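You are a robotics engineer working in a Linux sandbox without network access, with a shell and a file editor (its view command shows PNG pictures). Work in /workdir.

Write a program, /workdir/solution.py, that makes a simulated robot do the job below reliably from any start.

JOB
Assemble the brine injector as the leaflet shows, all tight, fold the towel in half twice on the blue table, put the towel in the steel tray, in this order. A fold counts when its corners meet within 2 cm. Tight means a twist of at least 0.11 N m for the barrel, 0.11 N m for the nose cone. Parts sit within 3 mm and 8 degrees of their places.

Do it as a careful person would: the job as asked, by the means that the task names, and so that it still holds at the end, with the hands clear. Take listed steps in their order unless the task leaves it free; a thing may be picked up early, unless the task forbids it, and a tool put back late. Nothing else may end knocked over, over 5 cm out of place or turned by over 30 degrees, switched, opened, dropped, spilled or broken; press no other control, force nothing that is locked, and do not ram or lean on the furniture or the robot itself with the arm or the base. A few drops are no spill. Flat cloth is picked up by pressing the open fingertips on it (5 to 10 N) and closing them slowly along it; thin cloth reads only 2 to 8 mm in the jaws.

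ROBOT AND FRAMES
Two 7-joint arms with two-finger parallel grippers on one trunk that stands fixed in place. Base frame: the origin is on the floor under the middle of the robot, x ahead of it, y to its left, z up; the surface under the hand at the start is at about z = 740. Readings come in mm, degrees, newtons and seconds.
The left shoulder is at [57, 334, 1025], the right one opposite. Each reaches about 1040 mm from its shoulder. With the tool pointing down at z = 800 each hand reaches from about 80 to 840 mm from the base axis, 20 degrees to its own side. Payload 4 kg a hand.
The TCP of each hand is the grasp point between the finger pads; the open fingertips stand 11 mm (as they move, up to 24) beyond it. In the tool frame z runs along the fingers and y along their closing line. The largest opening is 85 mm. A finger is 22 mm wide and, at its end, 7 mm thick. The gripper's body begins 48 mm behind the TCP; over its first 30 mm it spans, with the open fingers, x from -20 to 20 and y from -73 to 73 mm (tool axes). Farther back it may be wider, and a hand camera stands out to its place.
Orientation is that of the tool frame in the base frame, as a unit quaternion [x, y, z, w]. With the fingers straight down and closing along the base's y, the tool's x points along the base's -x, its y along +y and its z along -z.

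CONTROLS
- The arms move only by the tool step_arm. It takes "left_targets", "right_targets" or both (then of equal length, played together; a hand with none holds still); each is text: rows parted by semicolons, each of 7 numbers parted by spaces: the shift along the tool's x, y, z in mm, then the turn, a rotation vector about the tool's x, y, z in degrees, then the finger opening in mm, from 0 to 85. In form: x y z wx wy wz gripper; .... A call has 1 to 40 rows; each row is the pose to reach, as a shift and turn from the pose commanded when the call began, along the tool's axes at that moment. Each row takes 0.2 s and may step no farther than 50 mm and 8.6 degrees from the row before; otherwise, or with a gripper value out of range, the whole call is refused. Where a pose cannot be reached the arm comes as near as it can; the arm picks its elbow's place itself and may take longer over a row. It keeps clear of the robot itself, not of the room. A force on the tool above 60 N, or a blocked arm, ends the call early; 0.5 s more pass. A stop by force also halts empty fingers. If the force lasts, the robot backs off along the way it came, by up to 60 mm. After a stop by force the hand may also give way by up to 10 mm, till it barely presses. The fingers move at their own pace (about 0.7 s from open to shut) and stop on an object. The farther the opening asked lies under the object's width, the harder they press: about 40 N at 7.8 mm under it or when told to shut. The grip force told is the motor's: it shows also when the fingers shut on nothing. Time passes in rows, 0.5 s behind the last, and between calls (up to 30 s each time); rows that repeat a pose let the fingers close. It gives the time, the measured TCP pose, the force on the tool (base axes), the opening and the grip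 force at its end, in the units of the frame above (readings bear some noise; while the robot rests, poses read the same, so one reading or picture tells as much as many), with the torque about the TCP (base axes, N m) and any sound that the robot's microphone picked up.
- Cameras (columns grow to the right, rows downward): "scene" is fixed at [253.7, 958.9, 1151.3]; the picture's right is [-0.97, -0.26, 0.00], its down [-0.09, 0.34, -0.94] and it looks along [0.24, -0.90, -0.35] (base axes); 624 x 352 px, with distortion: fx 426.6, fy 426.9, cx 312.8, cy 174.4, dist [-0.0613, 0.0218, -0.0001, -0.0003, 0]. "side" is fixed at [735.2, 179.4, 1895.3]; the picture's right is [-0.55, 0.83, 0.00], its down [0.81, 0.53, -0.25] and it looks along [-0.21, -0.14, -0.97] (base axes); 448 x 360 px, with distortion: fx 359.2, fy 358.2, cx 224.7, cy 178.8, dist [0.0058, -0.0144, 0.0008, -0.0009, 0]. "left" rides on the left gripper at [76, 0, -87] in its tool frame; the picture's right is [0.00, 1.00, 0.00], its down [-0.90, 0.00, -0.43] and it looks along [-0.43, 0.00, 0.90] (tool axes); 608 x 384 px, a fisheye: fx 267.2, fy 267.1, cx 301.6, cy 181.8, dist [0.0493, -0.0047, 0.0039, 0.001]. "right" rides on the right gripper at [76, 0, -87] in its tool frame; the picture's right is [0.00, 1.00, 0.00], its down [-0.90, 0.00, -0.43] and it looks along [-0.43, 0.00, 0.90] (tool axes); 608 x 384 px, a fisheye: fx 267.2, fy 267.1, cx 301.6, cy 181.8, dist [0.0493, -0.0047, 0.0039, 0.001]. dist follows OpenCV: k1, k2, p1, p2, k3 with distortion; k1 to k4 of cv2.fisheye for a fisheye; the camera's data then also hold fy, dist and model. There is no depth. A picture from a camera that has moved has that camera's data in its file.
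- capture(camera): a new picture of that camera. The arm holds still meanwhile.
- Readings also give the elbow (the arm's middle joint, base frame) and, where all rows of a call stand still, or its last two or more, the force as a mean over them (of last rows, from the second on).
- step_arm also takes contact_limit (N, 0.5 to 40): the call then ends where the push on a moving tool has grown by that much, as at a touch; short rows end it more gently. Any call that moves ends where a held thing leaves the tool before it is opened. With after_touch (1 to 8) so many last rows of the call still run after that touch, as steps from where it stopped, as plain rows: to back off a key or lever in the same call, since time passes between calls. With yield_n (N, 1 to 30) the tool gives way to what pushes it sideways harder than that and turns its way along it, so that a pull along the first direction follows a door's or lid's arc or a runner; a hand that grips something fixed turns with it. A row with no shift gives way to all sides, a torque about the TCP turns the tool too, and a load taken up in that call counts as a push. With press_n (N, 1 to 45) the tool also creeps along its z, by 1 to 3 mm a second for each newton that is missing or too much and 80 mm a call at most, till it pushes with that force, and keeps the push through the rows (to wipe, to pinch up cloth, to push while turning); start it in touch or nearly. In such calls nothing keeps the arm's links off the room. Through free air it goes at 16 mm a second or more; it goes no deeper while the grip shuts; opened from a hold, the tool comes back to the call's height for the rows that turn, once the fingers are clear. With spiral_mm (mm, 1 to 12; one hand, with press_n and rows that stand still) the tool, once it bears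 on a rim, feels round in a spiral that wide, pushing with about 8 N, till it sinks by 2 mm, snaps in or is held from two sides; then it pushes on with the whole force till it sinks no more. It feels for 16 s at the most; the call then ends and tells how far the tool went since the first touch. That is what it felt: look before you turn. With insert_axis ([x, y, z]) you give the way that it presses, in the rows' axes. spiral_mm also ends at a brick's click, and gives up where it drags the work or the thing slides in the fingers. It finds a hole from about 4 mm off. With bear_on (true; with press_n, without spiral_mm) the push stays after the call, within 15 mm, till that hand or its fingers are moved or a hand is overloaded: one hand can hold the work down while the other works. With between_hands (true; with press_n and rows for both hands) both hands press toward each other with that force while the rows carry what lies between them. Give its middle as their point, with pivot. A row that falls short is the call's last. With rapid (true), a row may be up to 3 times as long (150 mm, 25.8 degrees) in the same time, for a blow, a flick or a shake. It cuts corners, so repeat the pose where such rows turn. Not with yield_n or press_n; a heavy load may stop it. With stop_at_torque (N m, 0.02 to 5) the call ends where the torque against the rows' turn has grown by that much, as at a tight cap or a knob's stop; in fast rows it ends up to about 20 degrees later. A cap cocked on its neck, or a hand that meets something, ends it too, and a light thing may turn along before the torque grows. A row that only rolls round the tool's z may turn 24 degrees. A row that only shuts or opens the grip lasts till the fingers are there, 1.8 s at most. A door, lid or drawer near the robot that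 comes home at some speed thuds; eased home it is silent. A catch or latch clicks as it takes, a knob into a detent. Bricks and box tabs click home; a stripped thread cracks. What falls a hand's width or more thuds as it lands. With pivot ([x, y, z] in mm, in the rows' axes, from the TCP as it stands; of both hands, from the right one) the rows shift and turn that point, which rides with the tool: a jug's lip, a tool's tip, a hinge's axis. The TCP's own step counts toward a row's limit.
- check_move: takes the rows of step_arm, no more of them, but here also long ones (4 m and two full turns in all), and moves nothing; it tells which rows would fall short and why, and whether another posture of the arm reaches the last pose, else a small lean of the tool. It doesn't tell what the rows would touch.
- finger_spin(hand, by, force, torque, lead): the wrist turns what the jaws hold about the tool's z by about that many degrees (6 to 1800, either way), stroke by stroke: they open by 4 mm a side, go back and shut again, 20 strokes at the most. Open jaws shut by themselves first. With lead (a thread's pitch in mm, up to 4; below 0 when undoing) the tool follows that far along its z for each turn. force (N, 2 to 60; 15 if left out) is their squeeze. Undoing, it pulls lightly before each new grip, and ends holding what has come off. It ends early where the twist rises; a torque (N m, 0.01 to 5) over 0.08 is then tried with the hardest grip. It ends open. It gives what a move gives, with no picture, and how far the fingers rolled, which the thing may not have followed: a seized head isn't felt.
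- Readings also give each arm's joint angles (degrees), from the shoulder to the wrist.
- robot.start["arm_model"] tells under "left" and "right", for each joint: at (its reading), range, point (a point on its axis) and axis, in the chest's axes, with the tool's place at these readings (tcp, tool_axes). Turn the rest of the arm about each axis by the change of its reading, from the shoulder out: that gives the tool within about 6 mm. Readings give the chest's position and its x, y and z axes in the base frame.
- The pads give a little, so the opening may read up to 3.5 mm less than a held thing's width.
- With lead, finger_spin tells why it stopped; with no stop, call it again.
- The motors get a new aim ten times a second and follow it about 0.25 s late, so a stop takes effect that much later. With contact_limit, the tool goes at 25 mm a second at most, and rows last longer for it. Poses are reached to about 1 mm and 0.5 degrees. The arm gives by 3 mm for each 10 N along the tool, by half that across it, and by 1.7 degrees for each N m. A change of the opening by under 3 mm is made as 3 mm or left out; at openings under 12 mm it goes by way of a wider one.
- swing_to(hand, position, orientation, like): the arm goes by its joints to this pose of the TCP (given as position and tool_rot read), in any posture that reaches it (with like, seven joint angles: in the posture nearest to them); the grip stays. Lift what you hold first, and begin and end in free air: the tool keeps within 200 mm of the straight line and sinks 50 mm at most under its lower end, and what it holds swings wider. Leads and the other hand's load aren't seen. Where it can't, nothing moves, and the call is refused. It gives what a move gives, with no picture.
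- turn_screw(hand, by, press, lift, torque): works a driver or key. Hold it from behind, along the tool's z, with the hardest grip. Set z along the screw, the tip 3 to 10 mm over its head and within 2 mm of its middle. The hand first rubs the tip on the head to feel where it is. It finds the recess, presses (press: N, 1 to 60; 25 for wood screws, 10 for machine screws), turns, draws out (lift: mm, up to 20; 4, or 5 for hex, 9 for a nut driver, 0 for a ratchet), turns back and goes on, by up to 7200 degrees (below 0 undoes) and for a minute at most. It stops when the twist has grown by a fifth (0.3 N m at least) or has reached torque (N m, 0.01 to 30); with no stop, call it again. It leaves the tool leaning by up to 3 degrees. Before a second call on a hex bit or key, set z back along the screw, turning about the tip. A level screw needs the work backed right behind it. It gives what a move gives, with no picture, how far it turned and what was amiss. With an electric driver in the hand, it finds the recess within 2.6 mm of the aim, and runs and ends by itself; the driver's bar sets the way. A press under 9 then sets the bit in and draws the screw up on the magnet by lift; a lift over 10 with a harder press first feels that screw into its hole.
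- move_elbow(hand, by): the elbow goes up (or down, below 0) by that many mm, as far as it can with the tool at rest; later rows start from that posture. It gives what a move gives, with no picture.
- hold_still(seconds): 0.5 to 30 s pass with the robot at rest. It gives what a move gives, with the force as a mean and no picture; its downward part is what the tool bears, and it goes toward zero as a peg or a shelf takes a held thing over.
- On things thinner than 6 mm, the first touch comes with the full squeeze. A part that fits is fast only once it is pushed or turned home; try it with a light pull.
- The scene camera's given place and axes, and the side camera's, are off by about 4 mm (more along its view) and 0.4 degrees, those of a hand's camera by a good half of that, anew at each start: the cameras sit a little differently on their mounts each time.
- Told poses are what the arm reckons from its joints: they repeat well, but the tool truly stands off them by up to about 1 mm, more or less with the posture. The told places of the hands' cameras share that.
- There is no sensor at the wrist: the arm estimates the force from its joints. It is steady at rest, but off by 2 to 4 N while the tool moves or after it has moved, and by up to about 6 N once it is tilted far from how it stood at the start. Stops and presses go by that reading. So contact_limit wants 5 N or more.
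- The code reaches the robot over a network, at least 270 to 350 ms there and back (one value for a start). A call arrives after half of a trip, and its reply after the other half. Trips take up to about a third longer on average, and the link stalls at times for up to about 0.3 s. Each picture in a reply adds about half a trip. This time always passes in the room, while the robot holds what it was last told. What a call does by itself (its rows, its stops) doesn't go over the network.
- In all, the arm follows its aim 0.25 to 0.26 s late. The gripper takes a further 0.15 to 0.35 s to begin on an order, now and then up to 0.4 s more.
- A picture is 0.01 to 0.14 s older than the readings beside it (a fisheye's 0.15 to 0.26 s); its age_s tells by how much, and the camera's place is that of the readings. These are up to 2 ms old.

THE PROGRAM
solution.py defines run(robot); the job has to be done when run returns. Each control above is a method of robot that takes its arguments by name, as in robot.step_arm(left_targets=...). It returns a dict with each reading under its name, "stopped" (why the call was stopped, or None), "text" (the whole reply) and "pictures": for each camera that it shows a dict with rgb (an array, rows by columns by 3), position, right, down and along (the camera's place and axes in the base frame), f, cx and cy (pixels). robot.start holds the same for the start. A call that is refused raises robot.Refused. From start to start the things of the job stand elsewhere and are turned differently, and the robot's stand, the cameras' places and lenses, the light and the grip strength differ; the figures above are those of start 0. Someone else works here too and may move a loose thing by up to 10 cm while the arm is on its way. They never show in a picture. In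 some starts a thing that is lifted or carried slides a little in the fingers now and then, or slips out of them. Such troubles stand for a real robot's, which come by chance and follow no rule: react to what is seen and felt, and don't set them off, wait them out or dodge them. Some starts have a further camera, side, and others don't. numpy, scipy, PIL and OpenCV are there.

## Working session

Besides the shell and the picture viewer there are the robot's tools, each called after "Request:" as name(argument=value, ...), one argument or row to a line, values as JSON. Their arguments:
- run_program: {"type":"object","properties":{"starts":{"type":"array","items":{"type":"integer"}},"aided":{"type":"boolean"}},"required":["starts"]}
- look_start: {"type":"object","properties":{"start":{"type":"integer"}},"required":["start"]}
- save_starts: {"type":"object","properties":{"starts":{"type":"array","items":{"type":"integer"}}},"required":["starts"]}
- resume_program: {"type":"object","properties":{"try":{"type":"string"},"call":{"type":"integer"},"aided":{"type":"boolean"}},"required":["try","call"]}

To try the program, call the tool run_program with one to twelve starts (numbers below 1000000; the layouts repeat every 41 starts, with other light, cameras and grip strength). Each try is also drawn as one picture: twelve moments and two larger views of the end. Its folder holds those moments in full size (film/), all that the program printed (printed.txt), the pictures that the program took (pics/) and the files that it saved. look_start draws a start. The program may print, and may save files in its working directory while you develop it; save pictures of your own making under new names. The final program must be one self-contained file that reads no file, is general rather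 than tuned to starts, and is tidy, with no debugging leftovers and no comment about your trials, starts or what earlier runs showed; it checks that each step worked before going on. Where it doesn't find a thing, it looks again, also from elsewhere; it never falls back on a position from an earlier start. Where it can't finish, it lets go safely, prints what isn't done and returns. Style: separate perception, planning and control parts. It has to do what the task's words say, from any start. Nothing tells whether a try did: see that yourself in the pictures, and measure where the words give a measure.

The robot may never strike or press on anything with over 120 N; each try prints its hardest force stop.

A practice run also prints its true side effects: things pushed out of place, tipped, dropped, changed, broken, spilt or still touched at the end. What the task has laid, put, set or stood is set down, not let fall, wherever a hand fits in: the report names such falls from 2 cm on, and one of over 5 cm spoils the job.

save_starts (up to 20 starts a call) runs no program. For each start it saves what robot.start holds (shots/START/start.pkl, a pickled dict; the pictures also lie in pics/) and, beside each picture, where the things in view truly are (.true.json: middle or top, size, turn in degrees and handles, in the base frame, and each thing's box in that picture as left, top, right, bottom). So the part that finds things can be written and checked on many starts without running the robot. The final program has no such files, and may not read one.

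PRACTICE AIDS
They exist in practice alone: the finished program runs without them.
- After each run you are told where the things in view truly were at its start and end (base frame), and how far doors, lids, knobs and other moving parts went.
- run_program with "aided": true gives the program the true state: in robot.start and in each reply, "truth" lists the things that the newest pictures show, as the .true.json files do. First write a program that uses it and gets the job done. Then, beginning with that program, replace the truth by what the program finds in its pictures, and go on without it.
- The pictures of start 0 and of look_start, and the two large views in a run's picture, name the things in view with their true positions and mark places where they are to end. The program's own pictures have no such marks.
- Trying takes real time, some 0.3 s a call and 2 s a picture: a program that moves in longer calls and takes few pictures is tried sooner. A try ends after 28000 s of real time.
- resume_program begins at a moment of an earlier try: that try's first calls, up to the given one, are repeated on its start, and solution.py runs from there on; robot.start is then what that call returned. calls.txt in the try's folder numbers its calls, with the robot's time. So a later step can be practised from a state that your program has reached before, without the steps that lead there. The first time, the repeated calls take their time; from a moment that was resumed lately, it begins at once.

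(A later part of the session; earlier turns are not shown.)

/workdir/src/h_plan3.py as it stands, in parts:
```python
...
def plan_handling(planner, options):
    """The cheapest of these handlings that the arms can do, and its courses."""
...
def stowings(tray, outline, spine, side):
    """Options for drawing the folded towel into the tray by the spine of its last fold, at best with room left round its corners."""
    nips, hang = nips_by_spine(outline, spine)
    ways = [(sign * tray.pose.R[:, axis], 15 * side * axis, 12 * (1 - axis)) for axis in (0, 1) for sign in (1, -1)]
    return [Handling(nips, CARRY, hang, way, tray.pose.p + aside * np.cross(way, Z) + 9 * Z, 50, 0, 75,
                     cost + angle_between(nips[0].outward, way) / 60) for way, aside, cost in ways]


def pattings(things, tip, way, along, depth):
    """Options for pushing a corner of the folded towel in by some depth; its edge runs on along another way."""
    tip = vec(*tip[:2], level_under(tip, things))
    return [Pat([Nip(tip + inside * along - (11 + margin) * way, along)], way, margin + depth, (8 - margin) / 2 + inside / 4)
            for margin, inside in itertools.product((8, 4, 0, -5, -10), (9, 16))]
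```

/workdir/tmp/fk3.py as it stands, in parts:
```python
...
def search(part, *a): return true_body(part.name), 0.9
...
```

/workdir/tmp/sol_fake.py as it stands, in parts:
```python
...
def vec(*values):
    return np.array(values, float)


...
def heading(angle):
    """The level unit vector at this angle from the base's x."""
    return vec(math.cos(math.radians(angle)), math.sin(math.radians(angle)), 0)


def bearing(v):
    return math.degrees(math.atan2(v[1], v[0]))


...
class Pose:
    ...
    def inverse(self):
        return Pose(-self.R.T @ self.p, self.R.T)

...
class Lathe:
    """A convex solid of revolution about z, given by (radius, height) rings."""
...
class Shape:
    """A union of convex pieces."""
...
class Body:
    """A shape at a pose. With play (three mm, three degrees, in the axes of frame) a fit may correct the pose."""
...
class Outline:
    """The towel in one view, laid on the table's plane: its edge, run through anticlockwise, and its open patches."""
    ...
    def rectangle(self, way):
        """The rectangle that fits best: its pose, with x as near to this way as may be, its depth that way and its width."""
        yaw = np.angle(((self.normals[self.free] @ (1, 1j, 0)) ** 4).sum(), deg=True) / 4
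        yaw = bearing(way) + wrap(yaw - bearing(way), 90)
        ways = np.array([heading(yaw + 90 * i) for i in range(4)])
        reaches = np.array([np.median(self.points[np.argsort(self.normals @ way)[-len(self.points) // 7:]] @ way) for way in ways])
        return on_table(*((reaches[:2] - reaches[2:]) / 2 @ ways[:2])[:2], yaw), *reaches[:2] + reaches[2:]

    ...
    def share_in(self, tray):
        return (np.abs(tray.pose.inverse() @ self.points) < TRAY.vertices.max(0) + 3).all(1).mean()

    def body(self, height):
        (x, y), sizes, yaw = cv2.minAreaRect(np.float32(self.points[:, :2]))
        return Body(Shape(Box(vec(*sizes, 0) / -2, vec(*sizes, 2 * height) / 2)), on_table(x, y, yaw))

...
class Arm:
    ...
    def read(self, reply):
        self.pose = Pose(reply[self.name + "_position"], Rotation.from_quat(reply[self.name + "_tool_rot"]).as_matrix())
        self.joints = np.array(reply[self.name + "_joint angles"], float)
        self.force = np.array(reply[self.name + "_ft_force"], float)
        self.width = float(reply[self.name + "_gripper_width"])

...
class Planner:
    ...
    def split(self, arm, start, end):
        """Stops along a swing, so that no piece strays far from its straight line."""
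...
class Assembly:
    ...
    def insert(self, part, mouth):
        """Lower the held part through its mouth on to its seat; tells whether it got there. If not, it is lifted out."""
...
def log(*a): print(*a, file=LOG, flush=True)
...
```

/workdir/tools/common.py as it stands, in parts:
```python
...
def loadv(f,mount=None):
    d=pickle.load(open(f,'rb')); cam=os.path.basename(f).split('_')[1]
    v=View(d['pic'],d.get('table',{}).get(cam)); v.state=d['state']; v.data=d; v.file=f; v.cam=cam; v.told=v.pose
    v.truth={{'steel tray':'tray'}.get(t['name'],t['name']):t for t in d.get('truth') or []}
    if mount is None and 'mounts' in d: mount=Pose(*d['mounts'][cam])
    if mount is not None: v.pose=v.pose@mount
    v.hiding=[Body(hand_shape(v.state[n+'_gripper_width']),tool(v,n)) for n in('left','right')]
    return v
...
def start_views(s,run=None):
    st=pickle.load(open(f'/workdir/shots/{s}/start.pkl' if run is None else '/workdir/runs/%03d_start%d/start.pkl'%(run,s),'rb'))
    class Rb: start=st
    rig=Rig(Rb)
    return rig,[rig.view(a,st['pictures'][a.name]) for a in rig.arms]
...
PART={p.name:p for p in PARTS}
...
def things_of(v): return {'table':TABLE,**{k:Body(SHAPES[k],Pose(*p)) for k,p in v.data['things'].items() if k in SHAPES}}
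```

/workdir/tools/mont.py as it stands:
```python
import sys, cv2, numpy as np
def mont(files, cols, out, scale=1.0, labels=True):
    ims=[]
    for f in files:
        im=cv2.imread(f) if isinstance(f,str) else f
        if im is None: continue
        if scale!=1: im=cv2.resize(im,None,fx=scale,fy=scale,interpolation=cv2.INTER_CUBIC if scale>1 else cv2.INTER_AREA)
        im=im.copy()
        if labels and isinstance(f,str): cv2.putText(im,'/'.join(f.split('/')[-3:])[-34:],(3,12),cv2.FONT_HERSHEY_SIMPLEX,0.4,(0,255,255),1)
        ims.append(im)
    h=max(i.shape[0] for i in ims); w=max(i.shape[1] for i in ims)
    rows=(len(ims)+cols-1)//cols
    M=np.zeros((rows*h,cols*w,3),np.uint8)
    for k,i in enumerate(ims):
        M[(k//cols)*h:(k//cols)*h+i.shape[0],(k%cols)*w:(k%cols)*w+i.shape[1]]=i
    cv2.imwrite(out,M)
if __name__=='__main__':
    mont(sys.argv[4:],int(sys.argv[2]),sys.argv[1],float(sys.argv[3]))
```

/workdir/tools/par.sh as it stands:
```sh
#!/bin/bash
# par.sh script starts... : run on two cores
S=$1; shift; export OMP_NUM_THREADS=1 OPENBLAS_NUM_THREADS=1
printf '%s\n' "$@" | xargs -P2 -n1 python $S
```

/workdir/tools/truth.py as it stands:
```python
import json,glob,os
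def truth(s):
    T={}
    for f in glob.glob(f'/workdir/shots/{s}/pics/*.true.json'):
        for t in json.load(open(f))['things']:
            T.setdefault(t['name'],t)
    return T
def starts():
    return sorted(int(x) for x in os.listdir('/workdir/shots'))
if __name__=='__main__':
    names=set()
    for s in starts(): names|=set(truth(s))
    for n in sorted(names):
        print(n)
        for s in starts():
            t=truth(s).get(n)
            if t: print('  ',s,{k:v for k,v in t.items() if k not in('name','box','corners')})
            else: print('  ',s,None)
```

```bash
cd /workdir; cat > tmp/op2.py <<'E'
import sys; sys.path.insert(0,'tools')
from common import *
import re,ast
run,s=map(int,sys.argv[1].split(':'))
rig,_=start_views(s,run); f=None; out=[]
for l in open('runs/%03d_start%d/log.txt'%(run,s)):
    m=re.search(r'(v\d+_\w+_inspect\d.pkl)',l)
    if m: f='runs/%03d_start%d/'%(run,s)+m[1]
    if l.startswith('PLAN'): way=heading(float(re.search(r'way (\S+)',l)[1]))
    if not l.startswith('LOOK') or 'folds 2' not in l: continue
    v=loadv(f); t=v.truth['towel']; rig.things.update({k:b for k,b in things_of(v).items() if k not in PART})
    rig.things['injector']=Body(Shape(Lathe((22,70),(22,240))),rig.things['stand'].pose)
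    for a in rig.arms: a.read(v.state)
    o=Outline(v,rig.things,vec(*t['centre'][:2],740)); rig.things['towel']=o.body(45); C=np.array(t['own_corners'],float)
    pose,deep,wide=o.rectangle(way); side=np.sign((pose.inverse()@C)[:,1].mean()); tray=rig.things['tray']; stowed=o.share_in(tray)>0.5
    tip=pose@vec(*o.tip(pose,side),0); ways=[pose.R[:,0],-side*pose.R[:,1]]
    txt='%d %s side %d %s | '%(s,'tray' if stowed else 'table',side,' '.join('(%3.0f %3.0f)'%((p-tip)@ways[0],(p-tip)@ways[1]) for p in C))
    if not stowed:
        opt,c=plan_handling(rig.planner,stowings(tray,o,way,side)); txt+='stow %s | '%(opt and ('%.1f way %.0f tray %.0f %s'%(opt.cost,bearing(opt.way),bearing(tray.pose.R[:,0]),[(k.arm.name,k.stance,round(k.cost,1)) for k in c])))
    for k in (1,-1):
        opt,c=plan_handling(rig.planner,pattings(rig.things,tip,*ways[::k],20)); txt+='pat %s '%(opt and '%.1f %s'%(opt.cost,[(k.arm.name,k.stance,round(k.cost,1)) for k in c]))
    out.append(txt)
print('\n'.join(out))
E
tools/par.sh tmp/op2.py 17:22 17:32 17:40 17:7 17:38 17:18 17:63 17:48 17:79 17:12
```

```text
32 table side -1 ( 24  -3) ( 15  -0) ( -5   8) ( 10   6) | stow 0.1 way 83 tray -7 [('right', (1, 0), np.float64(2.6))] | pat 2.2 [('right', (1, 0), np.float64(0.1))] pat 2.2 [('right', (-1, 0), np.float64(0.6))] 
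32 tray side -1 ( 13  -2) ( 18  -7) ( -2  -3) (  8   8) | pat None pat None 
22 table side 1 ( -3   7) ( 25  -2) ( 25  -2) ( 27  -1) | stow 0.3 way -105 tray -15 [('right', (-1, 0), np.float64(2.5))] | pat 2.2 [('right', (1, 0), np.float64(0.3))] pat 2.2 [('left', (-1, 0), np.float64(0.4))] 
22 tray side 1 ( -3  10) ( 19   0) ( 23   6) ( 26   4) | pat None pat None 
40 table side -1 ( 10  21) ( 13   9) (  0   2) ( 25  -3) | stow 0.2 way 78 tray -12 [('right', (1, 0), np.float64(2.6))] | pat 2.2 [('right', (1, 0), np.float64(0.1))] pat 2.2 [('right', (1, 0), np.float64(0.6))] 
40 tray side -1 ( 23  15) ( 22   3) ( -1   0) ( 14  14) | pat 6.2 [('right', (-1, 0), np.float64(2.8))] pat 8.8 [('right', (-1, 26), np.float64(4.5))] 
7 table side -1 ( 28   6) ( 25  10) (  1   6) ( 23  -4) | stow 0.4 way 65 tray -25 [('right', (1, 0), np.float64(2.5))] | pat 2.2 [('right', (1, 0), np.float64(0.2))] pat 2.2 [('right', (1, 0), np.float64(0.5))] 
7 tray side -1 ( 27   3) ( 26   4) ( -2   5) ( 19  -2) | pat None pat None 
38 table side 1 (  3   0) (  7  13) ( 12   3) ( -3  10) | stow 0.4 way -71 tray 19 [('right', (-1, 0), np.float64(2.6))] | pat 2.2 [('right', (1, 0), np.float64(0.2))] pat 2.2 [('left', (1, 0), np.float64(0.5))] 
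38 tray side 1 (  5   1) (  3  18) (  2   6) (  6   6) | pat 6.0 [('right', (-1, 0), np.float64(3.1))] pat None 
18 table side -1 ( 24   3) ( 26  16) ( -1   9) ( 19  -2) | stow 0.1 way 99 tray 9 [('right', (1, 0), np.float64(2.5))] | pat 2.2 [('right', (1, 0), np.float64(0.2))] pat 2.2 [('right', (1, 0), np.float64(0.5))] 
18 tray side -1 ( 45  -6) ( 49   3) ( 23  -8) ( -1  29) | pat 11.2 [('right', (1, 26), np.float64(5.1))] pat 13.0 [('right', (1, 0), np.float64(2.7))] 
63 table side 1 ( -1   6) ( 19   1) ( 27  -0) ( 27   3) | stow 0.3 way -105 tray -15 [('right', (-1, 0), np.float64(2.5))] | pat 2.2 [('right', (1, 0), np.float64(0.2))] pat 2.2 [('left', (1, 0), np.float64(0.5))] 
48 table side -1 ( 12  -2) (  5   1) ( -0   1) (  3   4) | stow 0.4 way 65 tray -25 [('right', (-1, 0), np.float64(2.5))] | pat 2.2 [('right', (1, 0), np.float64(0.2))] pat 2.2 [('left', (-1, 0), np.float64(0.4))] 
48 tray side -1 (  4  -0) (  2   2) (  2   4) ( -1  23) | pat None pat None 
79 table side 1 ( 12  -4) ( -2   0) ( -3   6) ( 10   2) | stow 0.3 way -71 tray 19 [('right', (-1, 0), np.float64(2.4))] | pat 2.2 [('right', (1, 0), np.float64(0.4))] pat 2.2 [('left', (1, 0), np.float64(0.4))] 
79 tray side 1 ( -1  -1) (  1  -0) (  0   7) (  9  10) | pat 4.0 [('right', (-1, 0), np.float64(2.8))] pat 11.2 [('right', (1, 26), np.float64(5.5))] 
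12 table side -1 ( -1  17) (  9   9) ( 28  -2) ( 15  19) | stow 0.1 way 92 tray 2 [('right', (1, 0), np.float64(2.7))] | pat 2.2 [('right', (1, 0), np.float64(0.2))] pat 2.2 [('right', (-1, 0), np.float64(0.5))] 
12 tray side -1 ( -2   9) (  4   0) ( 10  -0) ( 11  10) | pat 2.2 [('right', (1, 0), np.float64(3.1))] pat 8.8 [('right', (-1, 26), np.float64(4.9))] 
```

```bash
cd /workdir && cat exp/e14.py && cat exp/which.py && cat tools/build.sh && wc -l src/*
```

```text
class TimeUp(BaseException): pass
def cap_time(rig, limit):
    old = Rig.call
    def call(self, *a, **k):
        if self.reply['t'] > limit: raise TimeUp()
        return old(self, *a, **k)
    Rig.call = call
def true_gap(n):
    c = np.array(TRUTH['towel']['own_corners'], float); g = sorted(norm((a - b)[:2]) for a, b in itertools.combinations(c, 2))
    return g[1] if n == 1 else g[-1]
_is_folded = TowelWork.is_folded
def is_folded(self, outline, stowed):
    r = _is_folded(self, outline, stowed); g = true_gap(len(self.folds))
    log('PRINT fold', len(self.folds), 'stowed' * bool(stowed), 'seen', r, 'true %.0f' % g, 'in %.2f' % outline.share_in(self.rig.things['tray']))
    return g < (35, 70)[len(self.folds) - 1]
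TowelWork.is_folded = is_folded
def square(self, outline, depths):
    pose, deep, wide = outline.rectangle(self.spine); tip = pose @ vec(*outline.tip(pose, self.side), 0)
    ways = [pose.R[:, 0], -self.side * pose.R[:, 1]]; tip0 = tip
    def note(what):
        c = np.array(TRUTH['towel']['own_corners'], float)
        log('SQ', what, 't=%.0f' % self.rig.reply['t'], 'gap %.0f' % true_gap(2), ' '.join('(%3.0f %3.0f %2.0f)' % ((p - tip0) @ ways[0], (p - tip0) @ ways[1], p[2] - 740) for p in c),
            'mid %.0f %.0f' % tuple((np.array(TRUTH['towel']['centre']) - tip0) @ w for w in ways), 'top', TRUTH['towel']['top_z'] - 740, 'tray', TRUTH['tray'].get('top') or TRUTH['tray'].get('centre'))
    note('before %s rect %.0f %.0f' % ('tray' if outline.share_in(self.rig.things['tray']) > 0.5 else 'table', deep, wide))
    for depth in depths:
        try:
            self.pat(pattings(self.rig.things, tip, *ways[::1 if tip is tip0 else -1], depth))
            tag('patted'); self.rig.robot.capture(camera='scene'); note('pat %.0f' % depth)
        except Trouble as t: log('PRINT pat failed', t)
        tip = tip + (depth - 5) * ways[0]
def advance(self, variety, _advance=TowelWork.advance):
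    things = self.rig.things
    if len(self.folds) < 2:
        self.rounds = 0; self.first = True
        return _advance(self, variety)
    if self.rounds == 0 and self.first: self.scout.find_again('tray', find_tray)
    outline = self.inspect(); stowed = outline.share_in(things['tray']) > 0.5
    if not self.is_folded(outline, stowed): self.folds = []; return False
    if self.rounds < 3 and (true_gap(2) > 14 or self.rounds == 0 and (self.first or stowed)):
        deep = outline.rectangle(self.spine)[1]
        square(self, outline, ((22 if stowed else np.clip(deep - 133, 12, 40), 15), (30, 25), (40, 32))[self.rounds]); self.rounds += 1
        return False
    if stowed:
        print('stowed at %.0f, gap %.0f' % (self.rig.reply['t'], true_gap(2))); self.first = False
        nips, hang = nips_by_spine(outline, self.spine)
        options = layings(self.floor, nips, CARRY, hang, 200, 0)
        for o in options: o.clearance = 75
    else: options = stowings(things['tray'], outline, self.spine, self.side)
    if self.handle(options, outline): self.rounds = 0
    return False
TowelWork.advance = advance
def run(robot):
    global HANG
    rig, scout = begin(robot); s = which_start(); FOLDS[1].press = {7: 18, 18: 26, 12: 10, 38: 18, 22: 26, 40: 10}.get(s, 18); log('START', s, time.time()); log('VARIANT', FOLDS[1].press)
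    try:
        HANG = True; cap_time(rig, CAP_S)
        guarded(rig, lambda: towel_only(rig, scout))
    except TimeUp:
        log('TIMEUP'); print('time up')
CAP_S = 540
TOWELS = {0: [558, -160], 1: [441, -77], 2: [525, -96], 3: [508, -124], 4: [514, -7], 5: [469, -171], 6: [629, -112], 7: [587, 17], 8: [558, -32], 9: [654, -173], 10: [586, -155], 11: [508, -136], 12: [354, -110], 13: [429, -192], 14: [529, -79], 15: [514, -150], 16: [489, -43], 17: [616, -53], 18: [565, -27], 19: [556, 18], 20: [570, -230], 21: [587, 26], 22: [564, -115], 23: [586, -26], 24: [429, -35], 25: [523, -40], 26: [619, -87], 27: [555, -135], 28: [601, -41], 29: [627, -79], 30: [490, -103], 31: [479, -34], 32: [568, -129], 33: [473, -88], 34: [471, -139], 35: [548, -78], 36: [526, -14], 37: [518, 9], 38: [522, -133], 39: [470, -129], 40: [559, -154]}
def which_start(): return min(TOWELS, key=lambda k: norm(np.array(TOWELS[k]) - TRUTH["towel"]["centre"][:2])) if "towel" in TRUTH else -1
#!/bin/sh
cd /workdir
if [ -n "$1" ]; then cat src/*.py exp/dbg.py "$@" > solution.py; else cat src/*.py > solution.py; fi
python -m py_compile solution.py && wc -l solution.py
   101 src/a_geom.py
    85 src/b_kin.py
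   100 src/c_shapes.py
   114 src/c_things.py
   157 src/d_view.py
   183 src/e_fit.py
   126 src/f_furniture.py
   253 src/g_parts.py
   209 src/g_towel.py
   286 src/h_plan.py
   310 src/h_plan2.py
   387 src/h_plan3.py
   216 src/i_control.py
   174 src/j_scout.py
   306 src/k_assembly.py
   182 src/l_towel.py
    19 src/m_job.py
  3208 total
```

```bash
cd /workdir && cat src/l_towel.py
```

```text
# ---------------------------------------------------------------------------
# Control: the towel
# ---------------------------------------------------------------------------

class TowelWork:
    """Spreads, folds and stows the towel, all by one means: pinch it up, let it hang, and draw it out flat."""

    def __init__(self, rig, scout):
        self.rig, self.scout, self.floor = rig, scout, Floor(rig.things)
        self.spot, self.long = rig.things["towel"].pose.p, Y
        self.folds, self.spine, self.last, self.wary, self.setbacks, self.thickness = [], X, [], True, 0, 0.0
        self.side = 1  # whether the four corners lie to the left (1) or right (-1) of the way that the spine faces
        self.habit = 0  # how many times in a row the towel was stretched, or, below 0, shaken out

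    def run(self):
        for attempt in range(24):
            try:
                if self.advance(min(max(attempt - 6, 0) + 3 * self.setbacks, 8)):
                    return
            except Trouble as trouble:
                print(f"At the towel: {trouble}")
                self.setbacks += 1
                self.rig.let_go()
        raise Failure("the towel could not be folded and stowed")

    def advance(self, variety):
        """Look at the towel and do what it needs next; tells whether nothing was left to do."""
        things = self.rig.things
        if len(self.folds) == 2:
            self.scout.find_again("tray", find_tray)
        outline = self.inspect()
        stowed = len(self.folds) == 2 and outline.share_in(things["tray"]) > 0.5
        if self.folds and not self.is_folded(outline, stowed):
            self.folds = []
        if len(self.folds) == 2 and outline.share_in(things["tray"]) > 0.97:
            return True
        if len(self.folds) == 2:
            options = stowings(things["tray"], outline, self.spine, self.side)
        elif self.folds:
            options = second_folds(self.floor, outline, self.spine, self.folds[0])
        else:
            options = (first_folds(self.floor, outline, self.spine * bool(self.last))
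                       + stretchings(self.floor, outline, self.last, 5 * max(self.habit - 1, 0))
                       + shakings_out(self.floor, outline, self.last, 4 * max(-self.habit - 2, 0)))
        for option in options:
            option.cost += variety * self.rig.chance.random()
        done = self.handle(options, outline)
        if done and done.folded:
            self.folds.append(done.folded)
        if done:
            self.habit = 0 if self.folds else max(self.habit, 0) + 1 if done.hang.neat else min(self.habit, 0) - 1
        return False

    def is_folded(self, outline, stowed):
        if stowed:
            return max(outline.rectangle(self.spine)[1:]) < max(self.folds[-1]) + 35
        return outline.fold_gap(self.spine, *self.folds[-1]) < 20

    def inspect(self):
        """The towel's outline, seen from above."""
        rig = self.rig
        for distance in (380 if self.folds else 460, 460, 500, 540):
            angles = lattice(range(0, 360, 15), (-10, 0, 10, -25))
            poses = [viewpoint(self.spot, distance, down(bearing(self.long) + 90 + yaw, pitch), 15) for yaw, pitch in angles]
            costs = np.abs(angles[:, 1] + 10) / 10 + np.abs(wrap(angles[:, 0], 90)) / 10 + np.abs(wrap(angles[:, 0], 180)) / 30
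            rig.lead(rig.right, rig.choices(rig.right, poses, costs), 85, rig.aside(rig.left, self.spot))
            outline = Outline(rig.look(rig.right), rig.things, self.spot)
            rig.things["towel"] = outline.body(45) if outline.area else self.scout.hunt_towel()
            shift, self.spot = norm(rig.things["towel"].pose.p - self.spot), rig.things["towel"].pose.p
            if outline.area and (shift < 90 or outline.free.mean() > 0.95):
                return outline
        raise Trouble("the towel is not to be seen in full")

    def handle(self, options, outline):
        """Carry out the best of these options; returns it if the cloth was held to the end."""
        rig = self.rig
        option, courses = self.approach(options)
        arms = [course.arm for course in courses]
        if self.wary and (outline.likeness_near(option.nips[-1].point, rig.look(arms[-1])) or 1) < 0.45:
            self.wary = False
            return None
        self.wary = True
        held = self.pinch(option, courses) and self.lay(option, courses)
        rig.follow({arm: [arm.pose @ Pose(-55 * Z)] for arm in arms}, step=12)
        self.setbacks = 0 if held else self.setbacks + 1
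        if held:
            self.side = np.sign(np.cross(self.spine, front_of(option.nips))[2]) if option.folded else self.side
            self.spine, self.spot = option.way, vec(*option.end[:2], TABLE_Z) - (option.hang.drop - option.pinch.ahead) / 2 * option.way
            self.long = self.spine if option.hang.drop > option.hang.span + 20 else np.cross(Z, self.spine)
            self.last = abreast(option.end + (option.pinch.ahead - 28) * option.way, option.way, option.hang.span, 0, len(arms))
        return option if held else None

    def pat(self, options):
        """Carry out the best of these options for patting an edge."""
        option, (course,) = self.approach(options)
        low, *later = (nips[0].tool(*course.stance) for nips in option.stages(0)[1:])
        self.rig.line(course.arm, low.shifted(10 * Z), step=20, rest=0)
        self.rig.line(course.arm, low, low, *later, step=5, rest=0)
        self.rig.line(course.arm, course.poses[-1], step=20)

    def approach(self, options):
        """Bring the hands over the nips of the best option whose whole course is in reach from there."""
        rig = self.rig
        for _ in range(4):
            option, courses = plan_handling(rig.planner, options)
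            if courses is None:
                break
            with contextlib.suppress(Blocked):
                if self.hover(courses, option.pinch.sweep) and rig.in_reach({c.arm: [(pose, 20) for pose in c.way] for c in courses}):
                    return option, courses
            options = [other for other in options if other.nips is not option.nips or other.way @ option.way < 0.99]
        raise Trouble("the hands can't get at the towel")

    def hover(self, courses, opening):
        rig, arms = self.rig, [course.arm for course in courses]
        if len(courses) == 2:
            return rig.travel_both({c.arm: (c.poses[0], c.joints[0]) for c in courses}, dict.fromkeys(arms, opening))
        stops, idle = list(zip(courses[0].way, courses[0].joints)), rig.other(arms[0])
        nearest = max((pose.p for pose in courses[0].way), key=lambda point: idle.kinematics.outward * point[1])
        rig.lead(arms[0], stops[:1], opening, rig.aside(idle, nearest), stops[::3])
        return True

    def pinch(self, option, courses):
        """Gather the cloth up between the fingers and lift it a little. If a layer stays behind, smooth it out again."""
        rig, pinch = self.rig, option.pinch
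        creeps = {course.arm: pinch.creep * nip.outward for course, nip in zip(courses, option.nips)}
        rig.follow({c.arm: [c.poses[1].shifted((fingertip(pinch.sweep) - 13) * Z)] for c in courses}, step=15, rest=0)
        for wait in (8, 2, 2):
            start = min(pinch.sweep, *(arm.width + 1 for arm in creeps))
            widths = [start] * wait + [*np.linspace(start, 0, round(start / 6) + 1), 0]
            if not rig.play({arm: [(arm.aim.shifted((start - width) / pinch.sweep * creep), width) for width in widths]
                             for arm, creep in creeps.items()}, press_n=pinch.press + 3 * min(self.setbacks, 2)):
                break
        pressed = {arm: arm.pose for arm in creeps}
        if self.draw(courses, slice(2, 3), 12):
            self.thickness = self.thickness if self.folds else min(arm.width for arm in creeps)
            return True
        rig.follow({arm: [pose.shifted(HOVER * Z)] for arm, pose in pressed.items()}, step=10, rest=0)
        self.smooth({arm: -creep for arm, creep in creeps.items()}, pinch.sweep)
        return False

    def smooth(self, shifts, sweep):
        """Set the fingertips down on the cloth and open them along it, while each hand makes its shift."""
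        widths = [0] * 6 + list(np.linspace(0, sweep, round(sweep / 5) + 1))
        self.rig.play({arm: [(arm.aim.shifted((fingertip(width) - fingertip(0) - HOVER + 1) * Z + width / sweep * shift), width)
                             for width in widths] for arm, shift in shifts.items()}, press_n=5)

    def lay(self, option, courses):
        """Let the cloth hang, draw it out and open the fingers; tells whether they held it to the end."""
        rig, arms = self.rig, [course.arm for course in courses]
        held = not option.hang.slack or self.draw(courses, slice(3, 4), 25) and self.tauten(option, courses)
        held = held and self.draw(courses, slice(3, 5), 25) and self.draw(courses, slice(5, 8), 18)
        held = held and (not option.pinch.smooths or self.draw(courses, slice(8, -1), 9))
        if not held:
            self.last = []
            rig.follow({arm: [arm.pose.shifted(min(TABLE_Z + 45 - arm.pose.p[2], 0) * Z)] for arm in arms}, step=20, contact_limit=8)
        if held and option.pinch.smooths:
            self.smooth(dict.fromkeys(arms, option.pinch.stroke * option.way), option.pinch.sweep)
        else:
            rig.play({arm: [(arm.aim, width) for width in (16, 32)] for arm in arms})
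        return held

    def tauten(self, option, courses):
        """Move the hands apart till the cloth is taut between them, and fit the rest of their courses to that span."""
        def line():
            first, second = (course.arm.pose @ (fingertip(0) * Z) for course in courses)
            return second - first

        shift = (WIDEST - norm(line())) / 2 * unit(line() * [1, 1, 0])
        self.rig.follow({c.arm: [c.arm.aim.shifted(sign * shift)] for c, sign in zip(courses, (-1, 1))}, step=4, rest=0, contact_limit=6)
        option.hang = Hang.by_corners(norm(line()) - 6)
        for course, nips in zip(courses, zip(*option.stages())):
            course.poses[3:-1] = [nip.tool(*course.stance) for nip in nips[3:]]
        return min(course.arm.width for course in courses) > 0.9

    def draw(self, courses, stages, step):
        """Run through some stages; tells whether each hand got there with the cloth, and with more than one layer of a folded one."""
        self.rig.follow({course.arm: course.poses[stages] for course in courses}, step=step)
        arrived = all(norm(course.arm.pose.p - course.poses[stages][-1].p) < 22 for course in courses)
        return arrived and min(course.arm.width for course in courses) > (1.25 * self.thickness if self.folds else 0.9)
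```

```bash
cd /workdir && tools/build.sh exp/e8.py exp/which.py exp/e14.py && rm -rf tmp/src_018 && cp -r src tmp/src_018
```

```text
3415 solution.py
```

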